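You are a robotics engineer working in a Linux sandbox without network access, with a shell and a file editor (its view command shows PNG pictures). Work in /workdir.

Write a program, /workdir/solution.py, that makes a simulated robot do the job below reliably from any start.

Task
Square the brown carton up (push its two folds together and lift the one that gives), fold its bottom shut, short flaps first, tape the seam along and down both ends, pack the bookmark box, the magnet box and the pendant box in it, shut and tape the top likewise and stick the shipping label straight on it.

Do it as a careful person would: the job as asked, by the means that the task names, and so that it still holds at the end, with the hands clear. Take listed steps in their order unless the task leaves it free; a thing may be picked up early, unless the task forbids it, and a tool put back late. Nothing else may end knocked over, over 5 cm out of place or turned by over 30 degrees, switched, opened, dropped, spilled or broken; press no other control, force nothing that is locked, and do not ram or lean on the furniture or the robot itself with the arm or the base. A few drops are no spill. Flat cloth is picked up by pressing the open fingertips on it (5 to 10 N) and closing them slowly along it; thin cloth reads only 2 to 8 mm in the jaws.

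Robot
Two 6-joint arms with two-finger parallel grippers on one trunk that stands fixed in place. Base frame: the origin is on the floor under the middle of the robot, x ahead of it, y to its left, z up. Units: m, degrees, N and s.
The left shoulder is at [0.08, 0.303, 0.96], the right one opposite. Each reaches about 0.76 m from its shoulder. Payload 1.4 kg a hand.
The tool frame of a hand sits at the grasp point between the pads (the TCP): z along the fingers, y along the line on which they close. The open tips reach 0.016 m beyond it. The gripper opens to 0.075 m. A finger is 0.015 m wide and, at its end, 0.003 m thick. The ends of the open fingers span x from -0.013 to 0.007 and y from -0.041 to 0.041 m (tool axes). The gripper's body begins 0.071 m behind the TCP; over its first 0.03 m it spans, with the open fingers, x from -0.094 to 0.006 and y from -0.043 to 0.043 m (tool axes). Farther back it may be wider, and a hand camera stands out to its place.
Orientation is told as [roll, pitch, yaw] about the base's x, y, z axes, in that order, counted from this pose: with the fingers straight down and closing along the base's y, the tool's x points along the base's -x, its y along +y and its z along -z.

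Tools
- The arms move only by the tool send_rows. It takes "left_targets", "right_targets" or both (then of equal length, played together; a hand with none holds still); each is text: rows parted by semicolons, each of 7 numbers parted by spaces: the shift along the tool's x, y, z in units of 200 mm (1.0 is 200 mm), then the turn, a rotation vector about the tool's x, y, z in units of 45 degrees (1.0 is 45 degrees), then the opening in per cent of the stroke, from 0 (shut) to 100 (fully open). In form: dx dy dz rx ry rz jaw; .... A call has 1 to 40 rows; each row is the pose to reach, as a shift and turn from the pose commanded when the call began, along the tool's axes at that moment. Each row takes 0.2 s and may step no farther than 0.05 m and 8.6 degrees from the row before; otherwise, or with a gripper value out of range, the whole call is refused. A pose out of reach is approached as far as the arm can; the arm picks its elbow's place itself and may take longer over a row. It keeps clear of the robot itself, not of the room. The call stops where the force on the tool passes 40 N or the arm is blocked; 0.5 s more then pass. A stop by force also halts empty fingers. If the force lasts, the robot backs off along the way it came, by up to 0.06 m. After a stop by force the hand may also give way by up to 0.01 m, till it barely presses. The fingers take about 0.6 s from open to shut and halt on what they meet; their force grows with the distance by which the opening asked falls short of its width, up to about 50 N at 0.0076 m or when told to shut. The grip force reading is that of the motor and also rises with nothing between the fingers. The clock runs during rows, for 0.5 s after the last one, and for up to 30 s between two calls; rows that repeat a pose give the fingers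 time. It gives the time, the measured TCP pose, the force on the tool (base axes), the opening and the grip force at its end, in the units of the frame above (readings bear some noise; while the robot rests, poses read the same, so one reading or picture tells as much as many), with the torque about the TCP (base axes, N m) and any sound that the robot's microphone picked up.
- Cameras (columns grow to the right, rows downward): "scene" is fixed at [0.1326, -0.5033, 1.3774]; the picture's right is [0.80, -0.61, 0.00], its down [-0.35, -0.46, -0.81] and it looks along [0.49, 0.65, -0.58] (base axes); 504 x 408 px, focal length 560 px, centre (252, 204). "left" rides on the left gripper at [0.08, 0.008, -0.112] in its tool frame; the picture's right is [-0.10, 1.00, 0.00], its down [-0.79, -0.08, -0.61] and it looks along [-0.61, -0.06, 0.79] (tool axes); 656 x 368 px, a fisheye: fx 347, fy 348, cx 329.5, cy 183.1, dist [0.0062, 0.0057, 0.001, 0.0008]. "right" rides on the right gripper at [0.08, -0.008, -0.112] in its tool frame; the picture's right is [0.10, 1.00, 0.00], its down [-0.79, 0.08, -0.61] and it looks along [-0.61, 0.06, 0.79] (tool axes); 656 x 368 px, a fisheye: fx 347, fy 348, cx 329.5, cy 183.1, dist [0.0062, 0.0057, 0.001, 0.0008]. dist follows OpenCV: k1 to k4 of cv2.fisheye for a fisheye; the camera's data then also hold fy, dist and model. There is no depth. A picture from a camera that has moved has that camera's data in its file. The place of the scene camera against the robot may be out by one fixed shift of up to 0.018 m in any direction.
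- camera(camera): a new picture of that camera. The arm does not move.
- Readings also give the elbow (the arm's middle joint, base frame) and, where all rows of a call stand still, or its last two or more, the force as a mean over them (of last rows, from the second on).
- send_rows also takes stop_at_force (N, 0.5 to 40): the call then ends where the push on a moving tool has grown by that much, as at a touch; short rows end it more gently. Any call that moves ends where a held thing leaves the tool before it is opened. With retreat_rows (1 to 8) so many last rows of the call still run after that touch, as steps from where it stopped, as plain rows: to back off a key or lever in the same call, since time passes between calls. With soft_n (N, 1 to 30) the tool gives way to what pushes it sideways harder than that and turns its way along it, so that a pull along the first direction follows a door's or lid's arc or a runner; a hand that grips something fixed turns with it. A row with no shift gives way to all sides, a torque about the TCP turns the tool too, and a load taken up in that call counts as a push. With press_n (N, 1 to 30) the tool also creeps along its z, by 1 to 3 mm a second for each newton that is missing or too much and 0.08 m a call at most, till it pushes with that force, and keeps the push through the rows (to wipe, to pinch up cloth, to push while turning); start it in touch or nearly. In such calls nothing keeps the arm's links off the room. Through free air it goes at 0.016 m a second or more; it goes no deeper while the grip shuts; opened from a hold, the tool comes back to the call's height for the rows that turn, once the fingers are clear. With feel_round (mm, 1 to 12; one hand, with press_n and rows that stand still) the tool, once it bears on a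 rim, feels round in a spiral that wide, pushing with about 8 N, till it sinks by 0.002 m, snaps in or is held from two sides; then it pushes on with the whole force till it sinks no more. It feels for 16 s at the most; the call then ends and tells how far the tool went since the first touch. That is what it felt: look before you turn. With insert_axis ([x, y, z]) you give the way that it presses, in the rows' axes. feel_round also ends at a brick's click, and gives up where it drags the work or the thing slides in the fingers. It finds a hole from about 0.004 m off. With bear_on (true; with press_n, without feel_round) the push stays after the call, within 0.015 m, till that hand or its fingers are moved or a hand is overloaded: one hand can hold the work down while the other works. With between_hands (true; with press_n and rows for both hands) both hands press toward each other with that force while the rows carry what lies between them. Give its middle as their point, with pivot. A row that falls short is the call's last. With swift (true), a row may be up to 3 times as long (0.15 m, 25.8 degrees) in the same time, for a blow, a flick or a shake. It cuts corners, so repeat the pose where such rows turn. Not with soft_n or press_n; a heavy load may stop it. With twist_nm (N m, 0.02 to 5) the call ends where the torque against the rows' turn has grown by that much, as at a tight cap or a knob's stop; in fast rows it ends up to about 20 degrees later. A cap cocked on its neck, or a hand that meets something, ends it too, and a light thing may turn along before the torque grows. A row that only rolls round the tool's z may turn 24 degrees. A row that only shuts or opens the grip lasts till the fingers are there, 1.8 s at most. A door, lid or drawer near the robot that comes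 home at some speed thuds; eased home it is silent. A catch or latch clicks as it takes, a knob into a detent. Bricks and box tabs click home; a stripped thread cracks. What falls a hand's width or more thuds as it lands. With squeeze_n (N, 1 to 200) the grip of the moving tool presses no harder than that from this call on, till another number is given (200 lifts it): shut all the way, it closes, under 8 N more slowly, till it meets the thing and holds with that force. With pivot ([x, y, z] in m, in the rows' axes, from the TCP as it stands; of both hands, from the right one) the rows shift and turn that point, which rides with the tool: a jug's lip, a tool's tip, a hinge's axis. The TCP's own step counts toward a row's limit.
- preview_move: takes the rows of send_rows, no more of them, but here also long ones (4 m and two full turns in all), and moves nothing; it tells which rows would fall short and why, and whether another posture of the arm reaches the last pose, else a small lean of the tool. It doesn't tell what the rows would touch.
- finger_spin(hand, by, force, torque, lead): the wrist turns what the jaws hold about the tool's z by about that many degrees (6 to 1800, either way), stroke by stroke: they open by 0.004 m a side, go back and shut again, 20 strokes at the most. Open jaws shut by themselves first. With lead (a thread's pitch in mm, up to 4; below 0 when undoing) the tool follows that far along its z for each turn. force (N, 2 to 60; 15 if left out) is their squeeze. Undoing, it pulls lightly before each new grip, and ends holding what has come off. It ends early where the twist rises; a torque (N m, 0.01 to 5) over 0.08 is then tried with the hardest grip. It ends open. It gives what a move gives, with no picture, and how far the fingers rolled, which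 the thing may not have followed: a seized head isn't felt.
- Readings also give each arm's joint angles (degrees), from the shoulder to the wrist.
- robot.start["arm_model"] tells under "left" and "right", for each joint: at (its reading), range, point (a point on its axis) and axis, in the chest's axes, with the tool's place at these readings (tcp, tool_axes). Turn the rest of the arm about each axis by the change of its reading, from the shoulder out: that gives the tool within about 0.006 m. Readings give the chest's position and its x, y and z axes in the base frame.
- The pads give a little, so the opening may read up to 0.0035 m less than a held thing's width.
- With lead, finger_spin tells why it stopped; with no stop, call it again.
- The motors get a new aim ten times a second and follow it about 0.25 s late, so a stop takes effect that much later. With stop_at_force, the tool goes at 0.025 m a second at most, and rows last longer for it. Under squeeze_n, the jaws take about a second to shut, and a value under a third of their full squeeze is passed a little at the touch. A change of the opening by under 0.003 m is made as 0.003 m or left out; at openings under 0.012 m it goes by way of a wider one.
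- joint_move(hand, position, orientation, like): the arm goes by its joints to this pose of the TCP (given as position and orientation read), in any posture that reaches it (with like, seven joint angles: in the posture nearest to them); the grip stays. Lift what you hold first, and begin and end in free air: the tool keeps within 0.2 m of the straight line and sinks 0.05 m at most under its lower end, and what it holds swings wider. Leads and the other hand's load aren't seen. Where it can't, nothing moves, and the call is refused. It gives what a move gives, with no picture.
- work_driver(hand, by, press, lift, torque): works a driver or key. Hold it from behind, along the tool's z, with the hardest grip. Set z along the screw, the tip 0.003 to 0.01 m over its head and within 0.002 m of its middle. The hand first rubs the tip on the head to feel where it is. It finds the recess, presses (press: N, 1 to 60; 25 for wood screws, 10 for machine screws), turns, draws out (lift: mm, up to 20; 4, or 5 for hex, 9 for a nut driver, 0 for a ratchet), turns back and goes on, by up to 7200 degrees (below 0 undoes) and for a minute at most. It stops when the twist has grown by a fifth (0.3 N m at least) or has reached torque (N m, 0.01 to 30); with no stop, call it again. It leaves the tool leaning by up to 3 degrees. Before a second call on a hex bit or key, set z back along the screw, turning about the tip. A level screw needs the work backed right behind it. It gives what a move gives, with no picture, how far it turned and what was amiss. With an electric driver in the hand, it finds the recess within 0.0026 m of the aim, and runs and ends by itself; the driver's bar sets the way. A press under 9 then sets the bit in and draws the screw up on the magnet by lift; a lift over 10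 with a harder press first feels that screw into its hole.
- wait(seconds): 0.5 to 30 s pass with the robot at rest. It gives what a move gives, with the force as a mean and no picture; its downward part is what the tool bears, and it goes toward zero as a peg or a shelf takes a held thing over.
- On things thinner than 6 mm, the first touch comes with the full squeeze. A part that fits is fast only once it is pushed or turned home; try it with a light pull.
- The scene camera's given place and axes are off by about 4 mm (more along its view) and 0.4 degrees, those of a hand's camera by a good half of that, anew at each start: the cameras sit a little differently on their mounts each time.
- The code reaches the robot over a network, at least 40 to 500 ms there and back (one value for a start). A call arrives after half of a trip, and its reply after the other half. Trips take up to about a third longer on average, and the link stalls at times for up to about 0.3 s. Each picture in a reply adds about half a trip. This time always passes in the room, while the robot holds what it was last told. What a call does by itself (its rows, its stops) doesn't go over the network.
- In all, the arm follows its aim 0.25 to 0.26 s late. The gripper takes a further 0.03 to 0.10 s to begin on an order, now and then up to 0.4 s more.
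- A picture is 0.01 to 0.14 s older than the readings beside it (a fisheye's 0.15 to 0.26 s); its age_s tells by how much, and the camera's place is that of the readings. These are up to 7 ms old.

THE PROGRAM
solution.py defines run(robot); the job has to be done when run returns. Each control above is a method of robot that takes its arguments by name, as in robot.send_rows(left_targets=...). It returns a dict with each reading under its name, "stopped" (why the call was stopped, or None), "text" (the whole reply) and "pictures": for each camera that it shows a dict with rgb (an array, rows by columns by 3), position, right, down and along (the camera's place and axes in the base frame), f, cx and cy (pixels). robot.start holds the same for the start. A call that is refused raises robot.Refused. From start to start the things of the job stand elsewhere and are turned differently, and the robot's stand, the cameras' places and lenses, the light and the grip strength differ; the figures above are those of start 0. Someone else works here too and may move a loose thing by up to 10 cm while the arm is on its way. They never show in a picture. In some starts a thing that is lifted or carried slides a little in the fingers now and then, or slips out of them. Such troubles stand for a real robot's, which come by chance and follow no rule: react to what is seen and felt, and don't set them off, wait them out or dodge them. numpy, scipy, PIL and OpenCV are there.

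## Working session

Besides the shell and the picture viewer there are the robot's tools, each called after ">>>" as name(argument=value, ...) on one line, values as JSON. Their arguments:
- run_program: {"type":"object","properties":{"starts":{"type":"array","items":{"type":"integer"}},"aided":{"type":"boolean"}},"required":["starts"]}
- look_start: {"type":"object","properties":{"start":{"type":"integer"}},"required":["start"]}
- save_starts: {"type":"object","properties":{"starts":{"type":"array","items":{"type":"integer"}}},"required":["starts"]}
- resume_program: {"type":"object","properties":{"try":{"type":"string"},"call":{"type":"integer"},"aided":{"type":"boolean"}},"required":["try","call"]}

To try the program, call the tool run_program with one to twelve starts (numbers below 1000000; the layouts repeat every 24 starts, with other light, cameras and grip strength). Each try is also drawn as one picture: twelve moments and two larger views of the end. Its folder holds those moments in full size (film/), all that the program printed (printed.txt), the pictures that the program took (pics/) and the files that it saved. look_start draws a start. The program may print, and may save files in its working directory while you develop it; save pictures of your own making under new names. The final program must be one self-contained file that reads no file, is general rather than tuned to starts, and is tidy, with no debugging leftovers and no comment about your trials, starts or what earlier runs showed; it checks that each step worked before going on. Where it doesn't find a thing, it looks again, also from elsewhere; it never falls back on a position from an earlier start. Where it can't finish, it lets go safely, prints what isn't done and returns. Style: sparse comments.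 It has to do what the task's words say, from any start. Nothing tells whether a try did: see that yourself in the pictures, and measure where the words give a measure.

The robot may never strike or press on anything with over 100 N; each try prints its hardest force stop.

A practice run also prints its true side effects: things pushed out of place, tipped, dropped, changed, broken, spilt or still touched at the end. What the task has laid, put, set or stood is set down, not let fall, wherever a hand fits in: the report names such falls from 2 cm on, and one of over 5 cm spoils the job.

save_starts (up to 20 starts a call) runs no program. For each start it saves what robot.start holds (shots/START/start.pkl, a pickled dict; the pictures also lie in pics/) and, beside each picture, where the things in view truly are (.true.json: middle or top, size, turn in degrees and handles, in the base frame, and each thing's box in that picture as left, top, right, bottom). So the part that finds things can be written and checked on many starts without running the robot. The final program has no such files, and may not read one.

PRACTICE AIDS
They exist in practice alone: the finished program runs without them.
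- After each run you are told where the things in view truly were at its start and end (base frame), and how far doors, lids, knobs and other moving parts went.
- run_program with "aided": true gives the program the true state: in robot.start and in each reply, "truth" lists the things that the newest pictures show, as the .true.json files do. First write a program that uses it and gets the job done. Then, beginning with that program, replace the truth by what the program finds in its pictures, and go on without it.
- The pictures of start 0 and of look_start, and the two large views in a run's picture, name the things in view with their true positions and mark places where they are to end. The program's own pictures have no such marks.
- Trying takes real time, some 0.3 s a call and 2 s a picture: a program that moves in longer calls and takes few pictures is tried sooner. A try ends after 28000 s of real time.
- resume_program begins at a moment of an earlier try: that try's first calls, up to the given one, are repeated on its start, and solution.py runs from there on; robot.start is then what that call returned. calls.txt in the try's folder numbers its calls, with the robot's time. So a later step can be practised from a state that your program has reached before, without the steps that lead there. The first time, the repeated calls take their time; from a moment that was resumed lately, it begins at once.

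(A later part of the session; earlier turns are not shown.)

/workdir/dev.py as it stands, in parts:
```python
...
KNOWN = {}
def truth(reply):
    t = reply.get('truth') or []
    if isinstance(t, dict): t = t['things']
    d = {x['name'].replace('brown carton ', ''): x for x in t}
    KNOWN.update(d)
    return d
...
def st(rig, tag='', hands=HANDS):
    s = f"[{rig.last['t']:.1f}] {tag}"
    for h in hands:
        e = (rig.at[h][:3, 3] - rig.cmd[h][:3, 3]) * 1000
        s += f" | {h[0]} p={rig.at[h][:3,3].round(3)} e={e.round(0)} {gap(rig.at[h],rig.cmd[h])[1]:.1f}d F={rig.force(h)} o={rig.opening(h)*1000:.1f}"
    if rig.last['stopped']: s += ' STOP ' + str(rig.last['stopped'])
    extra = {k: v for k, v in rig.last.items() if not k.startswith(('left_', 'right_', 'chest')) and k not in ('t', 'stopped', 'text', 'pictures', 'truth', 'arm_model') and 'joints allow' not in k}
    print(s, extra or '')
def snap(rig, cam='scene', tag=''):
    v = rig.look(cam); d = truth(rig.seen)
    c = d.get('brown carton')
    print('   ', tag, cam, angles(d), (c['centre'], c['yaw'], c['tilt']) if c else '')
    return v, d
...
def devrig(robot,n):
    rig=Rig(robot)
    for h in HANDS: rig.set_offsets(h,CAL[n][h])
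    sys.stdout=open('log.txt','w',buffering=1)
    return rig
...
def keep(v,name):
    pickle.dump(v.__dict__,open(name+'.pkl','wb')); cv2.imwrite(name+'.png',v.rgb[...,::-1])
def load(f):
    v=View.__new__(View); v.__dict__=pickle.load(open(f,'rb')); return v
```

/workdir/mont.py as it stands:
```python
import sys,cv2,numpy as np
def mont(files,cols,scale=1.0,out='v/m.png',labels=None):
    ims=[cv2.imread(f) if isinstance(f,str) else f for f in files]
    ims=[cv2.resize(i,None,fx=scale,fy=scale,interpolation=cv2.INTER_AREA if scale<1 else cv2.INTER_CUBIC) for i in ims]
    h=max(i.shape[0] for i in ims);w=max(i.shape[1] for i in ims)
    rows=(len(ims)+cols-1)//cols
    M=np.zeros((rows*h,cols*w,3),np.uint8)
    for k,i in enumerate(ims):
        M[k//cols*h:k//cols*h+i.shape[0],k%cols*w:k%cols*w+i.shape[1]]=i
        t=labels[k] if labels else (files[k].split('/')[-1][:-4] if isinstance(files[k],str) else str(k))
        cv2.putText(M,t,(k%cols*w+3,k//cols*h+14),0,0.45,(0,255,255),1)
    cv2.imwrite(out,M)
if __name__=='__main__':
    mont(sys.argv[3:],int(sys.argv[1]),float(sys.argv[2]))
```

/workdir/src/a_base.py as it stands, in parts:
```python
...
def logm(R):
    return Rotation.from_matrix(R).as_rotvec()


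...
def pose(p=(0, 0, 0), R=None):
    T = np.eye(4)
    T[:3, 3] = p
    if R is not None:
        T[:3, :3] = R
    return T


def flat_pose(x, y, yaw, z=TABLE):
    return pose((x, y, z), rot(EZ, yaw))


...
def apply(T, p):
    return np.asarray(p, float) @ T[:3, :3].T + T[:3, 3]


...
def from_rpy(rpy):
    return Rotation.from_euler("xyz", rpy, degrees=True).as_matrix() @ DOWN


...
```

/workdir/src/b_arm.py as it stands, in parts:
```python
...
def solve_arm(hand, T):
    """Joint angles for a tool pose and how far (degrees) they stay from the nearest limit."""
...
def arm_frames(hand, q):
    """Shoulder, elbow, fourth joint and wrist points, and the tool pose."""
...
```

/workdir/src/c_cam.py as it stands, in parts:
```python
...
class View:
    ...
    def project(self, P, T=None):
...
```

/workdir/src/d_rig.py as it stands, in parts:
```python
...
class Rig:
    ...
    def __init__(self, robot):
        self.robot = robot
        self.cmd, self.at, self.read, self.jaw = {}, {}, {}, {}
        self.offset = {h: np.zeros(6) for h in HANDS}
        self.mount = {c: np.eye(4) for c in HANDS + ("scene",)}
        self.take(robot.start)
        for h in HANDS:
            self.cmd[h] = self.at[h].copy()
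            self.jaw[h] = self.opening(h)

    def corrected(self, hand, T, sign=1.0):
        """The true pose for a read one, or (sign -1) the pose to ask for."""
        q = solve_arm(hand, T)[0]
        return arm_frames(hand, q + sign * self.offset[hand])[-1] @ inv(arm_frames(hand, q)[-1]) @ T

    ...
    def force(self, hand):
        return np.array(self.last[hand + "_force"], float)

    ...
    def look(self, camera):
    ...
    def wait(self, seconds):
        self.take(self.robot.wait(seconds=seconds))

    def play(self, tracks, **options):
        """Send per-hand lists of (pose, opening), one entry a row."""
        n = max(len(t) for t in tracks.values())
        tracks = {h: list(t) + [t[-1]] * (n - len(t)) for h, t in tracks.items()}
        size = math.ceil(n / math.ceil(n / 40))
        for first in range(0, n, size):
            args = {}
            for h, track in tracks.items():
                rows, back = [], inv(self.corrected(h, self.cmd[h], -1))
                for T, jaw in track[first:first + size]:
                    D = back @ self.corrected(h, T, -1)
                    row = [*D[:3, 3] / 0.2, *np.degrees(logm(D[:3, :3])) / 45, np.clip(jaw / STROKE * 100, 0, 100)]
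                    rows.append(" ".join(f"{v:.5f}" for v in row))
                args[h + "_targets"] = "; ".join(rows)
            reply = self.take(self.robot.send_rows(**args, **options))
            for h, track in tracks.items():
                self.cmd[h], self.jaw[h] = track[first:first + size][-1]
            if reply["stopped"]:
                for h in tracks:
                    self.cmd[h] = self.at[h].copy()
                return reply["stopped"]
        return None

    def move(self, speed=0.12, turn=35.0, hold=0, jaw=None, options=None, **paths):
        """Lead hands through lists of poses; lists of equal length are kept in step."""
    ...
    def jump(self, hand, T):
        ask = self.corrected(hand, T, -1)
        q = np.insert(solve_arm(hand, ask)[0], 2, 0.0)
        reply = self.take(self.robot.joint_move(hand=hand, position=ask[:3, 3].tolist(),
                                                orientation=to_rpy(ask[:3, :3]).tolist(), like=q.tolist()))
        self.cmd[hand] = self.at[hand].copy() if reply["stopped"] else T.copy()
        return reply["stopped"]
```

>>> run_program(starts=[1], aided=true)

```text
start 1: the program ran to its end; ended at 18 s after 23 calls; force stops 0; side effects: none; picture: runs/005_start1/film.png
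truly, at the start (base frame, m): brown carton middle [0.359, -0.075, 0.742], turned -83.0 degrees; bookmark box middle [0.398, 0.344, 0.751], turned 74.0 degrees; brown carton inside top [0.315, -0.081, 0.818], turned -83.0 degrees; magnet box middle [0.403, 0.149, 0.755], turned -177.0 degrees; pendant box middle [0.579, -0.071, 0.757], turned 59.0 degrees; shipping label middle [0.54, 0.128, 0.815], turned -110.0 degrees; brown carton left bottom flap middle [0.27, -0.051, 0.748], turned to 0.0 degrees (shut 90.0, open 0.0); brown carton left wall middle [0.354, -0.04, 0.748], turned to 2.0 degrees (shut 90.0, open 0.0); brown carton front bottom flap middle [0.271, -0.087, 0.742], turned to 0.0 degrees (shut 90.0, open 0.0); brown carton back wall middle [0.378, -0.224, 0.751], turned to 178.0 degrees (shut 90.0, open 0.0); brown carton back bottom flap middle [0.29, -0.235, 0.751], turned to 0.0 degrees (shut 90.0, open 0.0); brown carton left top flap middle [0.439, -0.03, 0.748], turned to 0.0 degrees (shut 90.0, open 0.0); brown carton front top flap middle [0.447, -0.064, 0.742], turned to 0.0 degrees (shut 90.0, open 0.0); brown carton right bottom flap middle [0.298, -0.27, 0.744], turned to -0.0 degrees (shut 90.0, open 0.0); brown carton right wall middle [0.383, -0.259, 0.744], turned to 2.0 degrees (shut 90.0, open 0.0); brown carton back top flap middle [0.466, -0.212, 0.751], turned to 0.0 degrees (shut 90.0, open 0.0)
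truly, at the end (base frame, m): bookmark box middle [0.398, 0.344, 0.751], turned 74.0 degrees; brown carton inside top [0.315, -0.081, 0.818], turned -83.0 degrees; magnet box middle [0.403, 0.149, 0.755], turned -177.0 degrees; pendant box middle [0.579, -0.071, 0.757], turned 59.0 degrees; shipping label middle [0.54, 0.128, 0.815], turned -110.0 degrees; brown carton front bottom flap middle [0.271, -0.087, 0.742], turned to 0.0 degrees (shut 90.0, open 0.0); brown carton left wall middle [0.354, -0.04, 0.748], turned to 2.0 degrees (shut 90.0, open 0.0); brown carton left bottom flap middle [0.27, -0.051, 0.748], turned to 0.0 degrees (shut 90.0, open 0.0); brown carton back wall middle [0.378, -0.224, 0.751], turned to 178.0 degrees (shut 90.0, open 0.0); brown carton back bottom flap middle [0.29, -0.235, 0.751], turned to 0.0 degrees (shut 90.0, open 0.0); brown carton front top flap middle [0.447, -0.064, 0.742], turned to 0.0 degrees (shut 90.0, open 0.0); brown carton left top flap middle [0.439, -0.03, 0.748], turned to 0.0 degrees (shut 90.0, open 0.0); brown carton right wall middle [0.383, -0.259, 0.744], turned to 2.0 degrees (shut 90.0, open 0.0); brown carton right bottom flap middle [0.298, -0.27, 0.744], turned to -0.0 degrees (shut 90.0, open 0.0); brown carton back top flap middle [0.466, -0.212, 0.751], turned to 0.0 degrees (shut 90.0, open 0.0); brown carton right top flap middle [0.467, -0.248, 0.744], turned to -0.0 degrees (shut 90.0, open 0.0)
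truly, parts that move: brown carton left bottom flap turns from 90 (shut) to 0 (open) degrees: 0 at the start, 0 to 0 on the way, 0 at the end; brown carton left wall turns from 90 (shut) to 0 (open) degrees: 2 at the start, 2 to 2 on the way, 2 at the end; brown carton front bottom flap turns from 90 (shut) to 0 (open) degrees: 0 at the start, 0 to 0 on the way, 0 at the end; brown carton back wall turns from 90 (shut) to 0 (open) degrees: 178 at the start, 178 to 178 on the way, 178 at the end; brown carton back bottom flap turns from 90 (shut) to 0 (open) degrees: 0 at the start, 0 to 0 on the way, 0 at the end; brown carton left top flap turns from 90 (shut) to 0 (open) degrees: 0 at the start, 0 to 0 on the way, 0 at the end; brown carton front top flap turns from 90 (shut) to 0 (open) degrees: 0 at the start, 0 to 0 on the way, 0 at the end; brown carton right bottom flap turns from 90 (shut) to 0 (open) degrees: -0 at the start, -0 to -0 on the way, -0 at the end
```

```bash
cd /workdir/runs/005_start1; cut -c1-200 log.txt | grep -v '^  '; ls *.png; cd /workdir; python3 mont.py 3 1 $(ls runs/005_start1/*.png | grep -v film)
```

```text
g1 [ 0.5856 -0.4839  0.8594] (array([-16.6019,  78.6754,  16.0169, 101.8009,  94.8383, -15.9003]), -82.14616669577575)
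refused
g2 [ 0.5804 -0.4783  0.8363] (array([-15.2929,  78.3   ,  16.0169,  89.5501,  98.184 , -14.6626]), -53.48129601776904)
refused
g3 [ 0.5674 -0.4743  0.8591] (array([-15.8127,  53.5399,  54.9592,  51.6285, 110.4333,  44.0055]), 26.19837372287406)
[2.7] g3 | r p=[ 0.567 -0.474  0.86 ] e=[-0.  1.  1.] 0.4d F=[-3.9  0.6  0.1] o=75.0 
g4 [ 0.5674 -0.4935  0.8591] (array([-25.0747,  73.7696,  16.0169,  89.4144,  61.8073, -88.309 ]), -23.756391158533194)
refused
g5 [ 0.4494 -0.4062  0.9476] (array([ -1.4831,  32.4512,  75.7643,  75.2814, 109.3993, -79.5753]), 12.71856580099896)
[5.6] g5 | r p=[ 0.448 -0.406  0.946] e=[-1. -0. -1.] 0.3d F=[3.3 0.2 0.7] o=75.0 
leaf [ 0.5843 -0.1832  1.0005] (array([14.2089, 31.9103, 66.2303, 40.3362, 97.5484,  8.4387]), 37.4695161794585)
[8.5] leaf | r p=[ 0.583 -0.184  0.998] e=[-1. -1. -3.] 0.4d F=[-0.8 -1.1 -0.3] o=75.0 
hand1 [0.3437 0.0377 1.0652] (array([ 24.5623,  -7.6631, 114.2043,  20.1526,  36.2672, -30.9991]), 34.267169989486526)
[12.0] hand1 | l p=[0.343 0.038 1.064] e=[-0.  0. -1.] 0.7d F=[-0.3  0.  -0.7] o=75.0 
[13.5]  | l p=[0.343 0.038 1.064] e=[-0.  0. -1.] 0.7d F=[-0.2  0.3  0.1] o=75.0 | r p=[ 0.33 -0.12  0.95] e=[ 0. -0. -0.] 0.5d F=[-0.6 -1.3 -1.4] o=75.0 
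[15.3]  | l p=[0.343 0.038 1.064] e=[-0.  0. -1.] 0.7d F=[-0.8 -0.2 -0.5] o=75.0 | r p=[ 0.33 -0.12  0.95] e=[-0. -0.  0.] 0.2d F=[-0.3 -1.1 -0.8] o=0.0 
[17.3]  | l p=[0.343 0.038 1.064] e=[-0.  0. -1.] 0.7d F=[ 0.6  0.5 -0.5] o=75.0 | r p=[ 0.33 -0.12  0.95] e=[-0. -0.  0.] 0.1d F=[ 0.2 -1.7 -0.4] o=38.1 
closed.png
film.png
g3.png
g5.png
half.png
hand1.png
hand2.png
hand3.png
leaf.png
```

View /workdir/v/m.png

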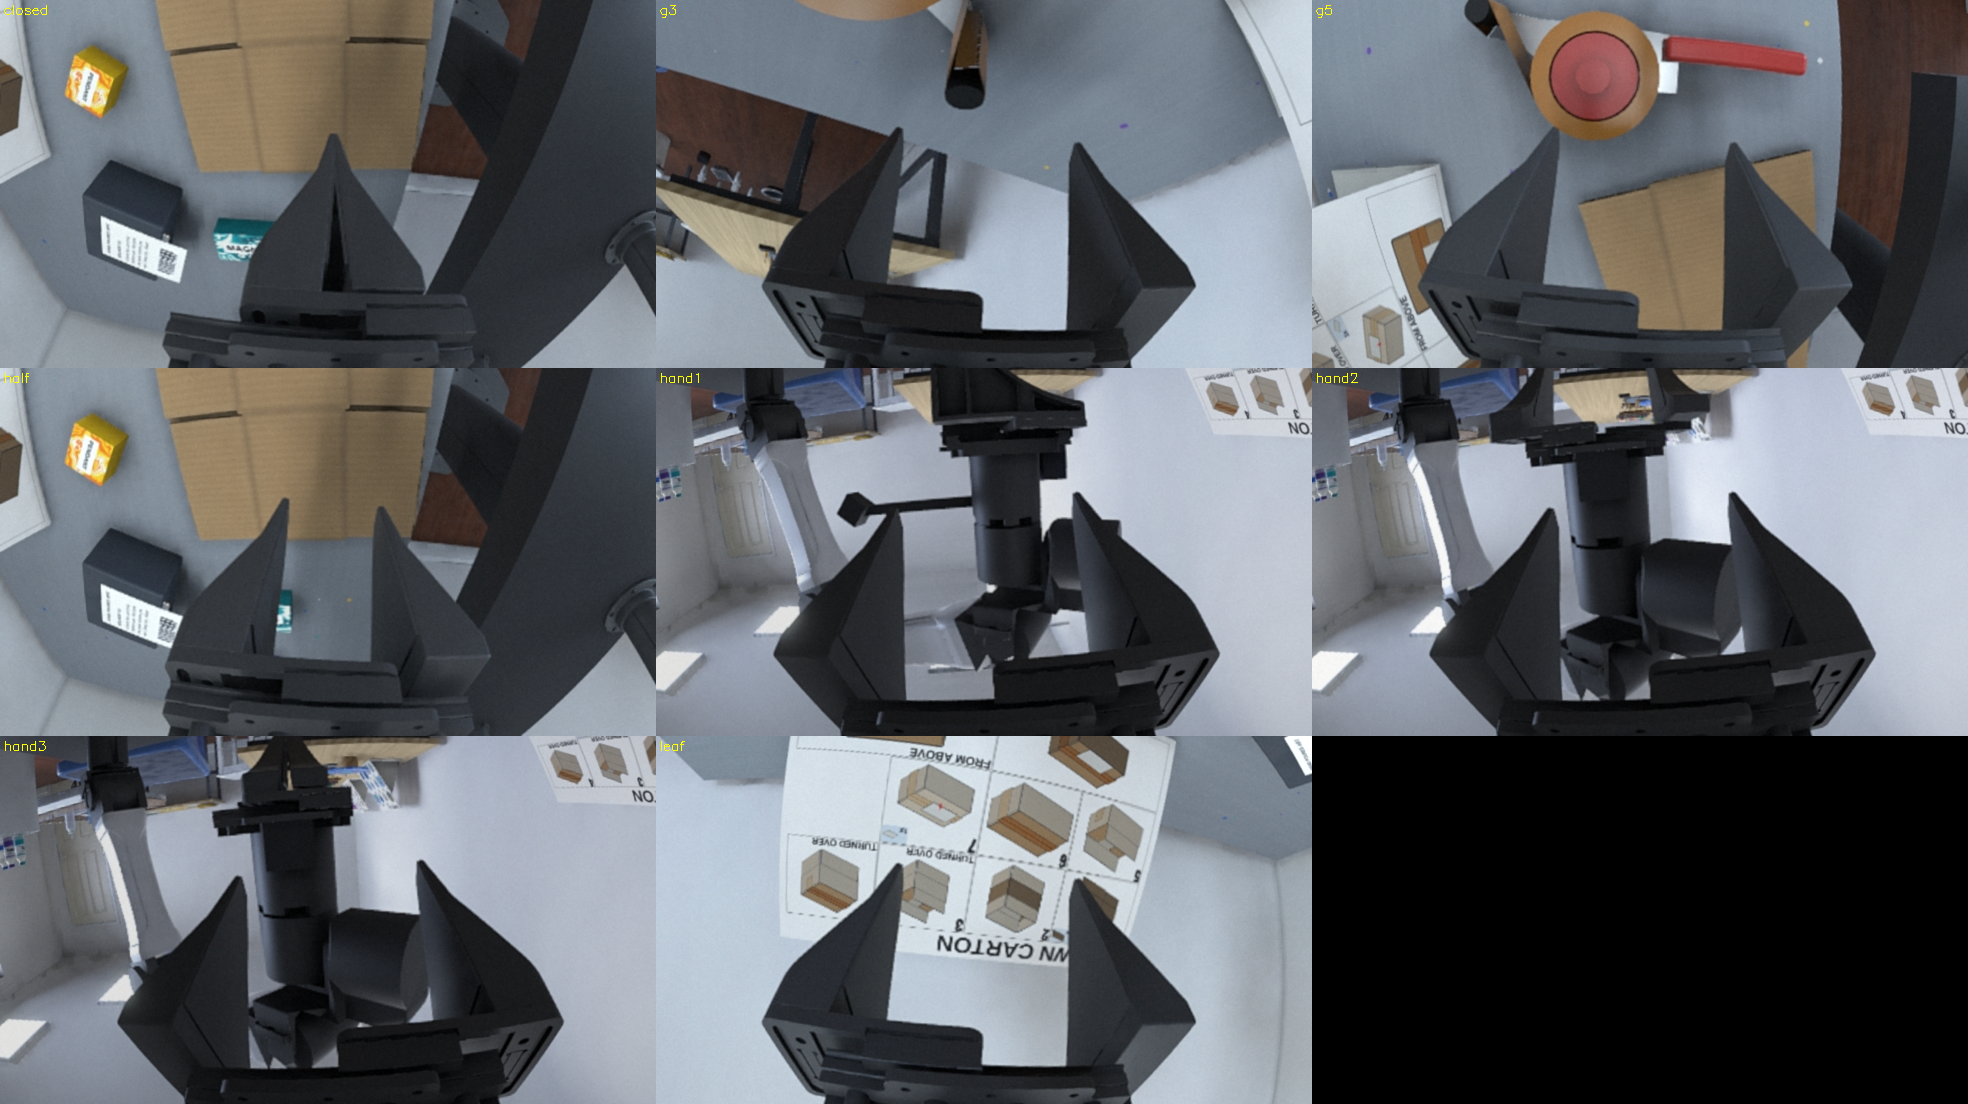

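```bash
cd /workdir && cat >> dev.py <<'EOF'
def ortho(v,T,xr,yr,res=0.0005,grid=0.02):
    # picture of the plane z=0 of frame T; x to the right, y up
    xs=np.arange(xr[0],xr[1],res);ys=np.arange(yr[1],yr[0],-res)
    P=np.stack([*np.meshgrid(xs,ys),np.zeros((len(ys),len(xs)))],-1)
    uv=v.project(apply(T,P)).astype(np.float32)
    im=cv2.remap(v.rgb[...,::-1],uv[...,0],uv[...,1],cv2.INTER_CUBIC).copy()
    if grid:
        for x in np.arange(np.ceil(xr[0]/grid)*grid,xr[1],grid):
            i=int(round((x-xr[0])/res)); im[::6,min(i,im.shape[1]-1)]=(0,255,0); cv2.putText(im,'%d'%round(x*1000),(i+2,im.shape[0]-4),0,0.35,(0,255,255))
        for y in np.arange(np.ceil(yr[0]/grid)*grid,yr[1],grid):
            j=int(round((yr[1]-y)/res)); im[min(j,im.shape[0]-1),::6]=(0,255,0); cv2.putText(im,'%d'%round(y*1000),(2,j-2),0,0.35,(0,255,255))
    return im
EOF
python3 - <<'EOF'
import sys; sys.path.insert(0,'/workdir')
from dev import *
from mont import mont
v=load('runs/005_start1/g5.pkl'); v3=load('runs/005_start1/g3.pkl')
G=lambda z:flat_pose(0.442,-0.443,-9,z)
a=ortho(v,G(0.795),(-0.17,0.17),(-0.08,0.08),0.0004)
b=ortho(v,G(0.742),(-0.17,0.17),(-0.08,0.08),0.0004)
c=ortho(v3,G(0.795),(0.06,0.2),(-0.08,0.02),0.00025,0.01)
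h=load('runs/005_start1/hand1.pkl')
Th=pose((0.33,-0.12,0.95),from_rpy([0,0,0]))
d=ortho(h,Th@pose((0,0.03,0),np.c_[EX,EZ,-EY]),(-0.15,0.12),(-0.25,0.0),0.0006)
d=(255*(d/255.)**0.5).astype(np.uint8)
s=cv2.imread('shots/7/pics/000_scene.png')
H=cv2.getPerspectiveTransform(np.float32([[302,-12],[484,59],[389,233],[237,133]]),np.float32([[0,0],[700,0],[700,400],[0,400]]))
e=cv2.warpPerspective(s,H,(700,420),flags=cv2.INTER_CUBIC)
l=cv2.resize(cv2.imread('runs/005_start1/leaf.png')[::-1,::-1][200:368,200:560],None,fx=2.3,fy=2.3,interpolation=cv2.INTER_CUBIC)
mont([a,b,c,d,e,l],2)
EOF
```

```text
(no output)
```

View /workdir/v/m.png

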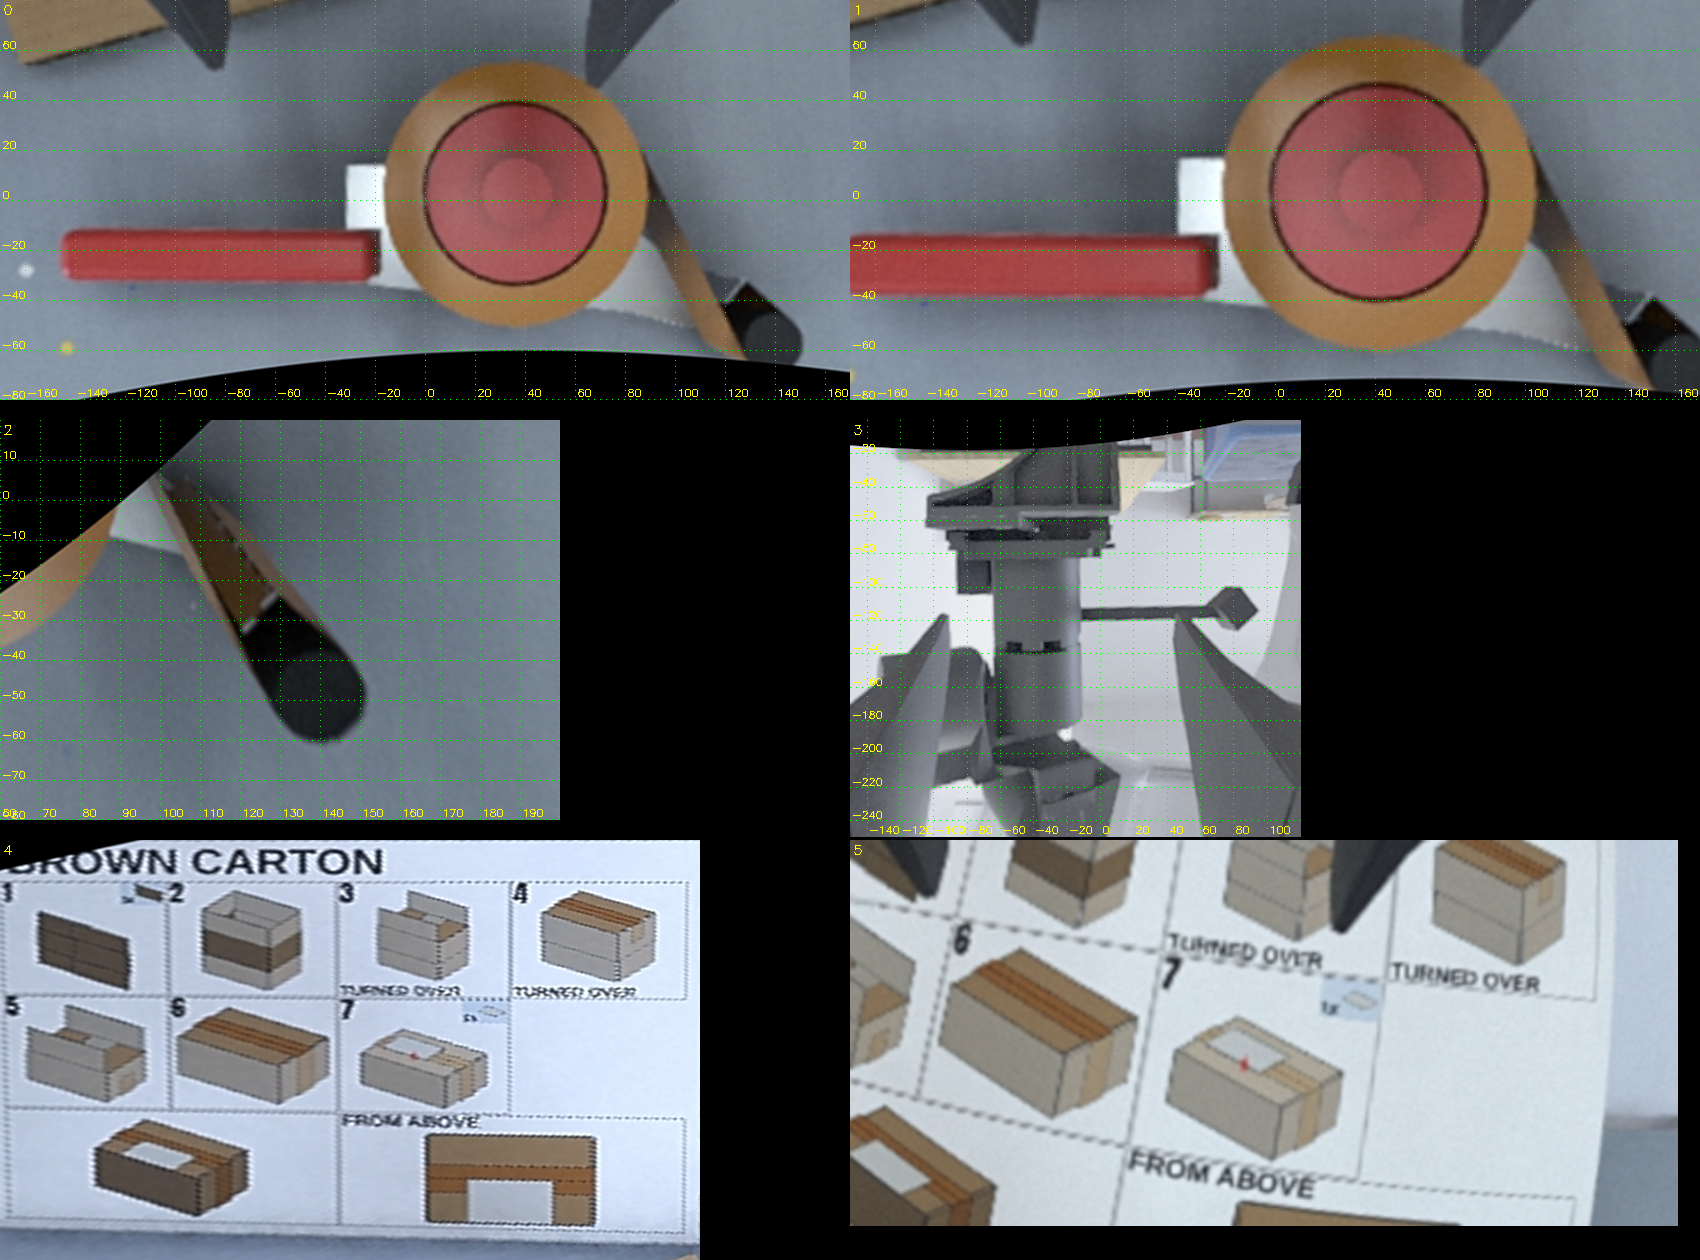

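```bash
cd /workdir
cat >> dev.py <<'EOF'
def tip(p,R,d=0.016,x=-0.003):
    return pose(np.asarray(p,float)-R@vec(x,0,d),R)
EOF
cat > solution.py <<'EOF'
import sys; sys.path.insert(0,'/workdir')
from dev import *
def run(robot):
    rig=devrig(robot,1)
    C=flat_pose(0.359,-0.075,-83); u,v=C[:3,0],C[:3,1]
    RL=aim(-EZ*cos(32)+u*sin(32),-v); RR=aim(-EZ*cos(30)-u*sin(30),-v)
    L=lambda a,z:tip(apply(C,(a,0,z)),RL)
    Rr=lambda a,z:tip(apply(C,(a,0,z)),RR)
    print(solve_arm('left',L(-0.12,0)),solve_arm('right',Rr(0.27,0)))
    rig.jump('right',Rr(0.275,0.12)); rig.jump('left',L(-0.125,0.12))
    rig.move(left=L(-0.122,0.003),right=Rr(0.272,0.003),jaw=0); st(rig,'down'); keep(snap(rig,'right')[0],'r0'); keep(snap(rig,'left')[0],'l0')
    rig.move(left=L(-0.112,0.003),right=Rr(0.258,0.003),speed=0.03); st(rig,'touch'); snap(rig)
    last=2
    for th in (10,20,35,60,90):
        path=[Rr(0.11+0.15*cos(t)-0.002,0.003+0.15*(sin(t)-sin(2))) for t in np.linspace(last,th,6)[1:]]
        rig.move(right=path,speed=0.06); last=th; st(rig,str(th)); snap(rig)
    keep(snap(rig,'right')[0],'r1'); keep(snap(rig,'left')[0],'l1')
    rig.wait(2)
    rig.move(right=Rr(0.15,0.16),speed=0.06); st(rig,'off'); snap(rig)
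    rig.move(right=Rr(0.28,0.16),speed=0.06); st(rig,'off'); snap(rig)
    rig.wait(5); snap(rig)
EOF
```

```text
(no output)
```

>>> run_program(starts=[1], aided=true)

```text
start 1: the program ran to its end; ended at 28 s after 26 calls; force stops 1, the hardest at 42 N; side effects: none; picture: runs/006_start1/film.png
truly, at the start (base frame, m): brown carton middle [0.359, -0.075, 0.742], turned -83.0 degrees; bookmark box middle [0.398, 0.344, 0.751], turned 74.0 degrees; brown carton inside top [0.315, -0.081, 0.818], turned -83.0 degrees; magnet box middle [0.403, 0.149, 0.755], turned -177.0 degrees; pendant box middle [0.579, -0.071, 0.757], turned 59.0 degrees; shipping label middle [0.54, 0.128, 0.815], turned -110.0 degrees; brown carton left bottom flap middle [0.27, -0.051, 0.748], turned to 0.0 degrees (shut 90.0, open 0.0); brown carton left wall middle [0.354, -0.04, 0.748], turned to 2.0 degrees (shut 90.0, open 0.0); brown carton front bottom flap middle [0.271, -0.087, 0.742], turned to 0.0 degrees (shut 90.0, open 0.0); brown carton back wall middle [0.378, -0.224, 0.751], turned to 178.0 degrees (shut 90.0, open 0.0); brown carton back bottom flap middle [0.29, -0.235, 0.751], turned to 0.0 degrees (shut 90.0, open 0.0); brown carton left top flap middle [0.439, -0.03, 0.748], turned to 0.0 degrees (shut 90.0, open 0.0); brown carton front top flap middle [0.447, -0.064, 0.742], turned to 0.0 degrees (shut 90.0, open 0.0); brown carton right bottom flap middle [0.298, -0.27, 0.744], turned to -0.0 degrees (shut 90.0, open 0.0); brown carton right wall middle [0.383, -0.259, 0.744], turned to 2.0 degrees (shut 90.0, open 0.0); brown carton back top flap middle [0.466, -0.212, 0.751], turned to 0.0 degrees (shut 90.0, open 0.0)
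truly, at the end (base frame, m): brown carton middle [0.368, -0.064, 0.742], turned -77.0 degrees; bookmark box middle [0.398, 0.344, 0.751], turned 74.0 degrees; brown carton inside top [0.325, -0.074, 0.819], turned -77.0 degrees; magnet box middle [0.403, 0.149, 0.755], turned -177.0 degrees; pendant box middle [0.579, -0.071, 0.757], turned 59.0 degrees; shipping label middle [0.54, 0.128, 0.815], turned -110.0 degrees; brown carton left wall middle [0.36, -0.03, 0.748], turned to 2.0 degrees (shut 90.0, open 0.0); brown carton left bottom flap middle [0.278, -0.049, 0.748], turned to 0.3 degrees (shut 90.0, open 0.0); brown carton left top flap middle [0.443, -0.011, 0.748], turned to 0.3 degrees (shut 90.0, open 0.0); brown carton front bottom flap middle [0.282, -0.084, 0.742], turned to -0.0 degrees (shut 90.0, open 0.0); brown carton front top flap middle [0.455, -0.044, 0.742], turned to -0.0 degrees (shut 90.0, open 0.0); red tape gun middle [0.442, -0.443, 0.769], turned -9.0 degrees; brown carton right bottom flap middle [0.327, -0.263, 0.744], turned to -0.0 degrees (shut 90.0, open 0.0); brown carton right wall middle [0.41, -0.244, 0.744], turned to 2.0 degrees (shut 90.0, open 0.0); brown carton back bottom flap middle [0.315, -0.23, 0.751], turned to 0.4 degrees (shut 90.0, open 0.0); brown carton back wall middle [0.402, -0.21, 0.751], turned to 178.0 degrees (shut 90.0, open 0.0)
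truly, parts that move: brown carton left bottom flap turns from 90 (shut) to 0 (open) degrees: 0 at the start, 0 to 0.3 on the way, 0.3 at the end; brown carton left wall turns from 90 (shut) to 0 (open) degrees: 2 at the start, 2 to 2 on the way, 2 at the end; brown carton front bottom flap turns from 90 (shut) to 0 (open) degrees: 0 at the start, 0 to 0 on the way, -0 at the end; brown carton back wall turns from 90 (shut) to 0 (open) degrees: 178 at the start, 178 to 178 on the way, 178 at the end; brown carton back bottom flap turns from 90 (shut) to 0 (open) degrees: 0 at the start, 0 to 0.4 on the way, 0.4 at the end; brown carton left top flap turns from 90 (shut) to 0 (open) degrees: 0 at the start, 0 to 0.3 on the way, 0.3 at the end; brown carton front top flap turns from 90 (shut) to 0 (open) degrees: 0 at the start, 0 to 0 on the way, -0 at the end; brown carton right bottom flap turns from 90 (shut) to 0 (open) degrees: -0 at the start, -0 to -0 on the way, -0 at the end
```

```bash
cd /workdir/runs/006_start1; cut -c1-330 log.txt; cd /workdir; python3 mont.py 3 1 runs/006_start1/{r0,l0}.png $(ls runs/006_start1/pics/*scene.png | sed -n 2,5p)
```

```text
(array([ 26.3254,  37.1882, 121.2193,   2.6452,  63.7185,  37.7872]), 53.78067122757962) (array([-18.51  ,  50.9078,  91.2827,  51.7728,  63.1758, -28.8553]), 36.22723318429394)
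[4.1] down | l p=[0.339 0.055 0.756] e=[-1.  1. -0.] 0.1d F=[-1.   0.6  1.1] o=0.0 | r p=[ 0.39  -0.354  0.759] e=[-0. -1.  2.] 0.2d F=[-0.7  0.1  2.7] o=0.0 
     right kb=0 kW=178 fb=0 lb=0 lt=0 lW=2 rb=-0 rt=-0 rW=2 ([0.359, -0.075, 0.742], -83.0, 0)
     left kb=0 kW=178 fb=0 lb=0 lt=0 lW=2 rb=-0 rt=-0 rW=2 ([0.359, -0.075, 0.742], -83.0, 0)
[5.7] touch | l p=[0.34  0.046 0.756] e=[-1.  2. -1.] 0.4d F=[-1.4  3.1  1.1] o=0.0 | r p=[ 0.388 -0.342  0.755] e=[-0. -3. -2.] 0.5d F=[ 3.6 -4.4 -0.2] o=0.0 
     scene kb=0 kt=0 kW=178 fb=0 lb=0 lt=0 lW=2 rb=-0 rW=2 ([0.359, -0.075, 0.742], -83.0, 0)
[7.1] 10 | l p=[0.34  0.047 0.755] e=[-1.  2. -1.] 0.5d F=[-2.   1.6  0.1] o=0.0 | r p=[ 0.39  -0.341  0.776] e=[ 2. -4. -2.] 1.2d F=[ 1.1 -1.6 -1.1] o=0.0 
     scene kb=0 kt=0 kW=178 fb=0 lb=0 lt=0 lW=2 rb=-0 rW=2 ([0.36, -0.075, 0.748], -82.0, 3)
[8.4] 20 | l p=[0.34  0.047 0.755] e=[-1.  3. -2.] 0.6d F=[-1.7  3.2  1.8] o=0.0 | r p=[ 0.391 -0.338  0.799] e=[ 4. -8. -4.] 2.0d F=[ 1.5 -2.  -1.1] o=0.0 
     scene kb=0 kt=0 kW=178 fb=0 lb=0 lt=0 lW=2 rb=-0 rW=2 ([0.36, -0.074, 0.755], -82.0, 7)
[10.0] 35 | l p=[0.34  0.048 0.755] e=[-2.  4. -2.] 0.8d F=[-2.2  5.   3. ] o=0.0 | r p=[ 0.393 -0.33   0.828] e=[  8. -17. -10.] 5.5d F=[ 1.6 -7.5 -1. ] o=0.0 
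     scene kb=0 kt=0 kW=178 fb=0 lb=0 lt=0 lW=2 rb=-0 rW=2 ([0.361, -0.071, 0.763], -82.0, 11)
[12.0] 60 | l p=[0.339 0.052 0.754] e=[-3.  7. -3.] 1.8d F=[-1.4  7.   5.8] o=0.0 | r p=[ 0.397 -0.309  0.868] e=[ 18. -44. -14.] 13.7d F=[  5.  -19.4   5.4] o=0.0 
     scene kb=0 kt=0 kW=178 fb=0 lb=0 lt=0 lW=2 rb=-0 rW=2 ([0.361, -0.064, 0.775], -81.0, 18)
[14.3] 90 | l p=[0.337 0.057 0.754] e=[-4. 12. -3.] 3.1d F=[0.9 0.4 0.5] o=0.0 | r p=[ 0.414 -0.295  0.882] e=[0. 0. 0.] 0.0d F=[-2.9  0.9 -0.7] o=0.0 STOP stopped in row 7 (right hand): the force on the tool passed its limit at 42 N (the readings are from after the stop); the commanded pose is now the measured one {'stops so fa
     scene kb=0 kt=0 kW=178 fb=-0 lb=0 lt=0 lW=2 rb=-0 rW=2 ([0.368, -0.064, 0.742], -77.0, 0)
     right kb=0 kt=0 kW=178 fb=-0 ft=-0 lb=0 lt=0 lW=2 rb=-0 rW=2 ([0.368, -0.064, 0.742], -77.0, 0)
     left kb=0 kt=0 kW=178 fb=-0 ft=-0 lb=0 lt=0 lW=2 rb=-0 rW=2 ([0.368, -0.064, 0.742], -77.0, 0)
[19.5] off | l p=[0.337 0.056 0.754] e=[-4. 12. -3.] 3.1d F=[ 0.2 -1.2  0.3] o=0.0 | r p=[ 0.376 -0.227  0.918] e=[1. 5. 4.] 2.3d F=[ 0.7  0.6 -0.7] o=0.0 {'stops so far': '1, the hardest at 42 N'}
     scene kb=0 kt=0 kW=178 fb=-0 ft=-0 lb=0 lt=0 lW=2 rb=-0 rW=2 ([0.368, -0.064, 0.742], -77.0, 0)
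[22.5] off | l p=[0.337 0.056 0.754] e=[-4. 12. -3.] 3.1d F=[0.  1.  0.3] o=0.0 | r p=[ 0.387 -0.354  0.912] e=[-4.  7. -2.] 3.1d F=[-2.9  0.5 -0.3] o=0.0 {'stops so far': '1, the hardest at 42 N'}
     scene kb=0 kW=178 fb=-0 ft=-0 lb=0 lt=0 lW=2 rb=-0 rW=2 ([0.368, -0.064, 0.742], -77.0, 0)
     scene kb=0 kW=178 fb=-0 ft=-0 lb=0 lt=0 lW=2 rb=-0 rW=2 ([0.368, -0.064, 0.742], -77.0, 0)
```

View /workdir/v/m.png

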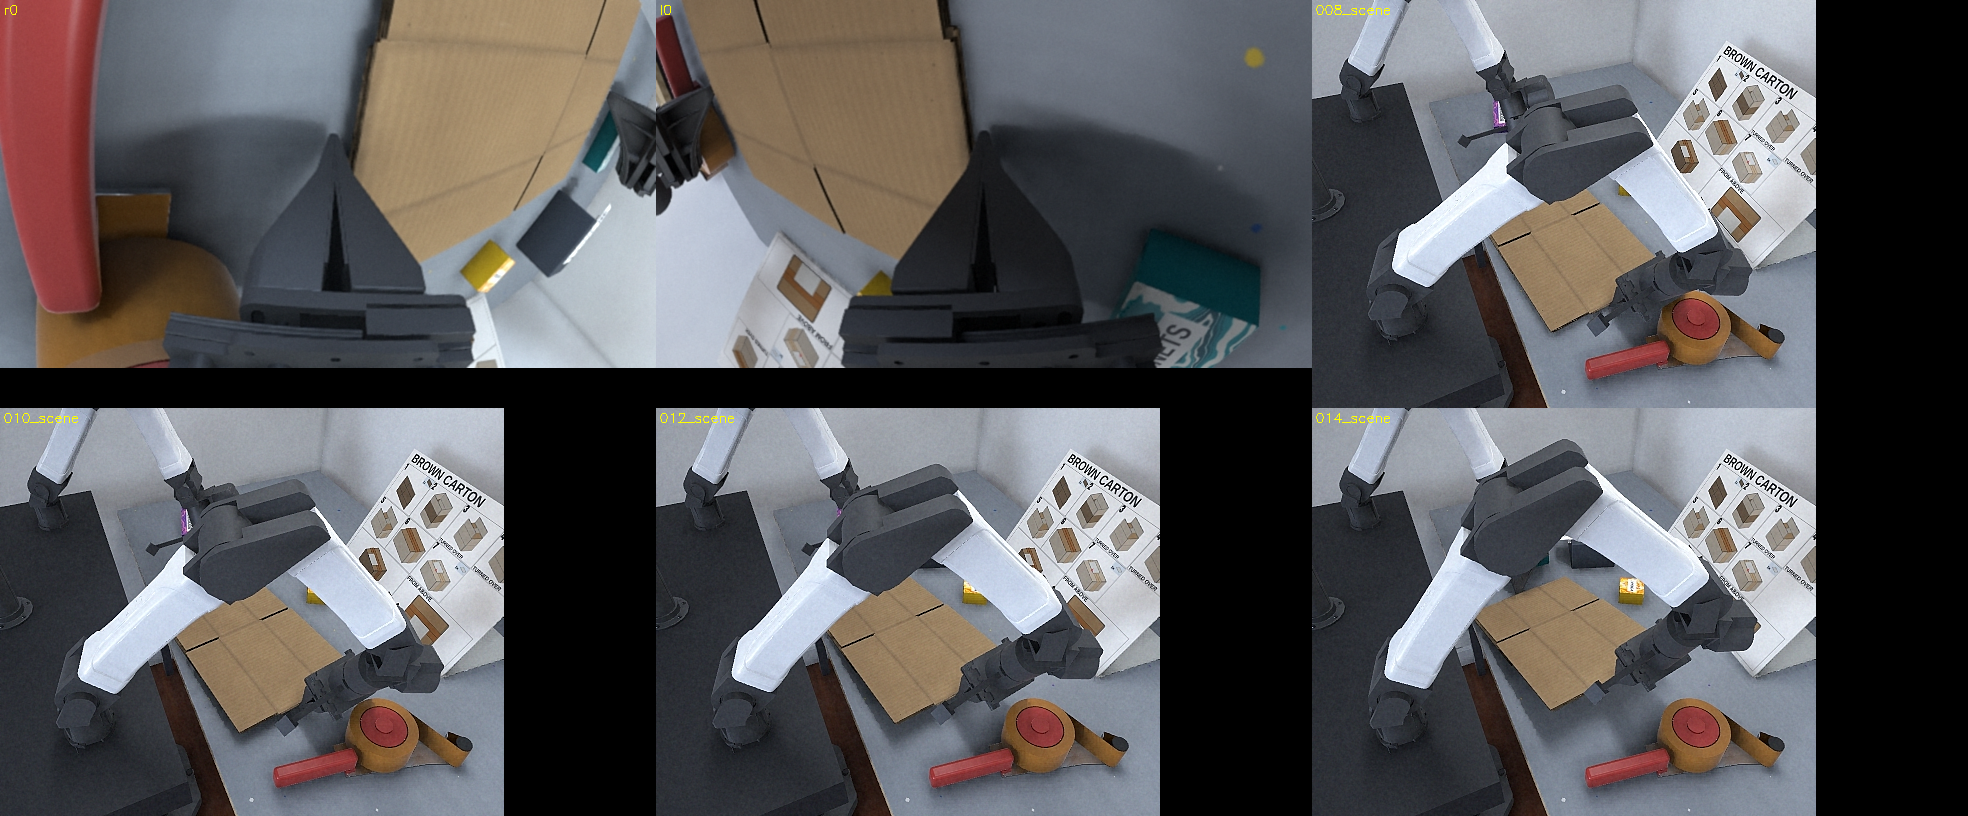

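```bash
cd /workdir && cat >> src/b_arm.py <<'EOF'


def jacobian(hand, q):
    """Columns: TCP shift (m) and turn (rad) for one radian of each joint."""
    T = arm_frames(hand, q)[-1]
    J = np.zeros((6, 6))
    for i in range(6):
        U = arm_frames(hand, q + 0.01 * np.eye(6)[i])[-1]
        J[:, i] = np.r_[U[:3, 3] - T[:3, 3], logm(U[:3, :3] @ T[:3, :3].T)] / math.radians(0.01)
    return J


def pushing(hand, T, force):
    """The pose to ask for so that the soft arm stays at T while it pushes with that force."""
    q = solve_arm(hand, T)[0]
    give = np.degrees(jacobian(hand, q)[:3].T @ force / STIFFNESS)
    return arm_frames(hand, q + give)[-1] @ inv(arm_frames(hand, q)[-1]) @ T
EOF
sed -i 's/^WRIST_TO_TCP = .*/&\nSTIFFNESS = vec(80, 80, 80, 40, 14, 14)/' src/b_arm.py
python3 - <<'EOF'
s=open('/workdir/src/d_rig.py').read()
s=s.replace('''                for h in tracks:
                    self.cmd[h] = self.at[h].copy()''','''                for h in HANDS:
                    self.cmd[h] = self.at[h].copy()''')
open('/workdir/src/d_rig.py','w').write(s)
EOF
cat >> dev.py <<'EOF'
def stiff(rig,h):
    q=solve_arm(h,rig.read[h])[0]; qc=solve_arm(h,rig.corrected(h,rig.cmd[h],-1))[0]
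    tau=-jacobian(h,q).T@np.r_[rig.force(h),rig.last[h+'_torque']]
    return np.radians(qc-q),tau
def cframe(d):
    c=d['brown carton'] if 'brown carton' in d else KNOWN['brown carton']
    return flat_pose(*c['centre'][:2],c['yaw'])
EOF
cat > solution.py <<'EOF'
import sys; sys.path.insert(0,'/workdir')
from dev import *
def run(robot):
    rig=devrig(robot,1); truth(robot.start); S=[]
    for tl,tr in ((15,15),(30,0),(0,0),(0,30)):
        C=cframe(snap(rig,'left')[1]); u,v=C[:3,0],C[:3,1]
        RL=aim(-EZ*cos(tl)+u*sin(tl),-v); RR=aim(-EZ*cos(tr)-u*sin(tr),-v)
        L=lambda a,z:tip(apply(C,(a,0,z)),RL)
        Rr=lambda a,z:tip(apply(C,(a,0,z)),RR)
        print('====',tl,tr)
        rig.jump('right',Rr(0.275,0.07)); rig.jump('left',L(-0.125,0.07))
        rig.move(left=L(-0.122,0.002),right=Rr(0.272,0.002),jaw=0)
        done=False
        for F in (0,8,16,24,32):
            if rig.move(left=pushing('left',L(-0.113,0.002),u*F),right=pushing('right',Rr(0.263,0.002),-u*F),speed=0.03,hold=2): break
            st(rig,str(F)); w,d=snap(rig,'left')
            S+=[stiff(rig,h) for h in HANDS]
            if F in (0,24): keep(w,f'l_{tl}_{tr}_{F}'); keep(rig.look('right'),f'r_{tl}_{tr}_{F}')
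            if KNOWN['left wall']['now']>5: done=True;break
        pickle.dump(S,open('S.pkl','wb'))
        if done: break
        rig.move(left=L(-0.122,0.004),right=Rr(0.272,0.004))
        rig.move(left=L(-0.125,0.07),right=Rr(0.275,0.07))
EOF
```

```text
(no output)
```

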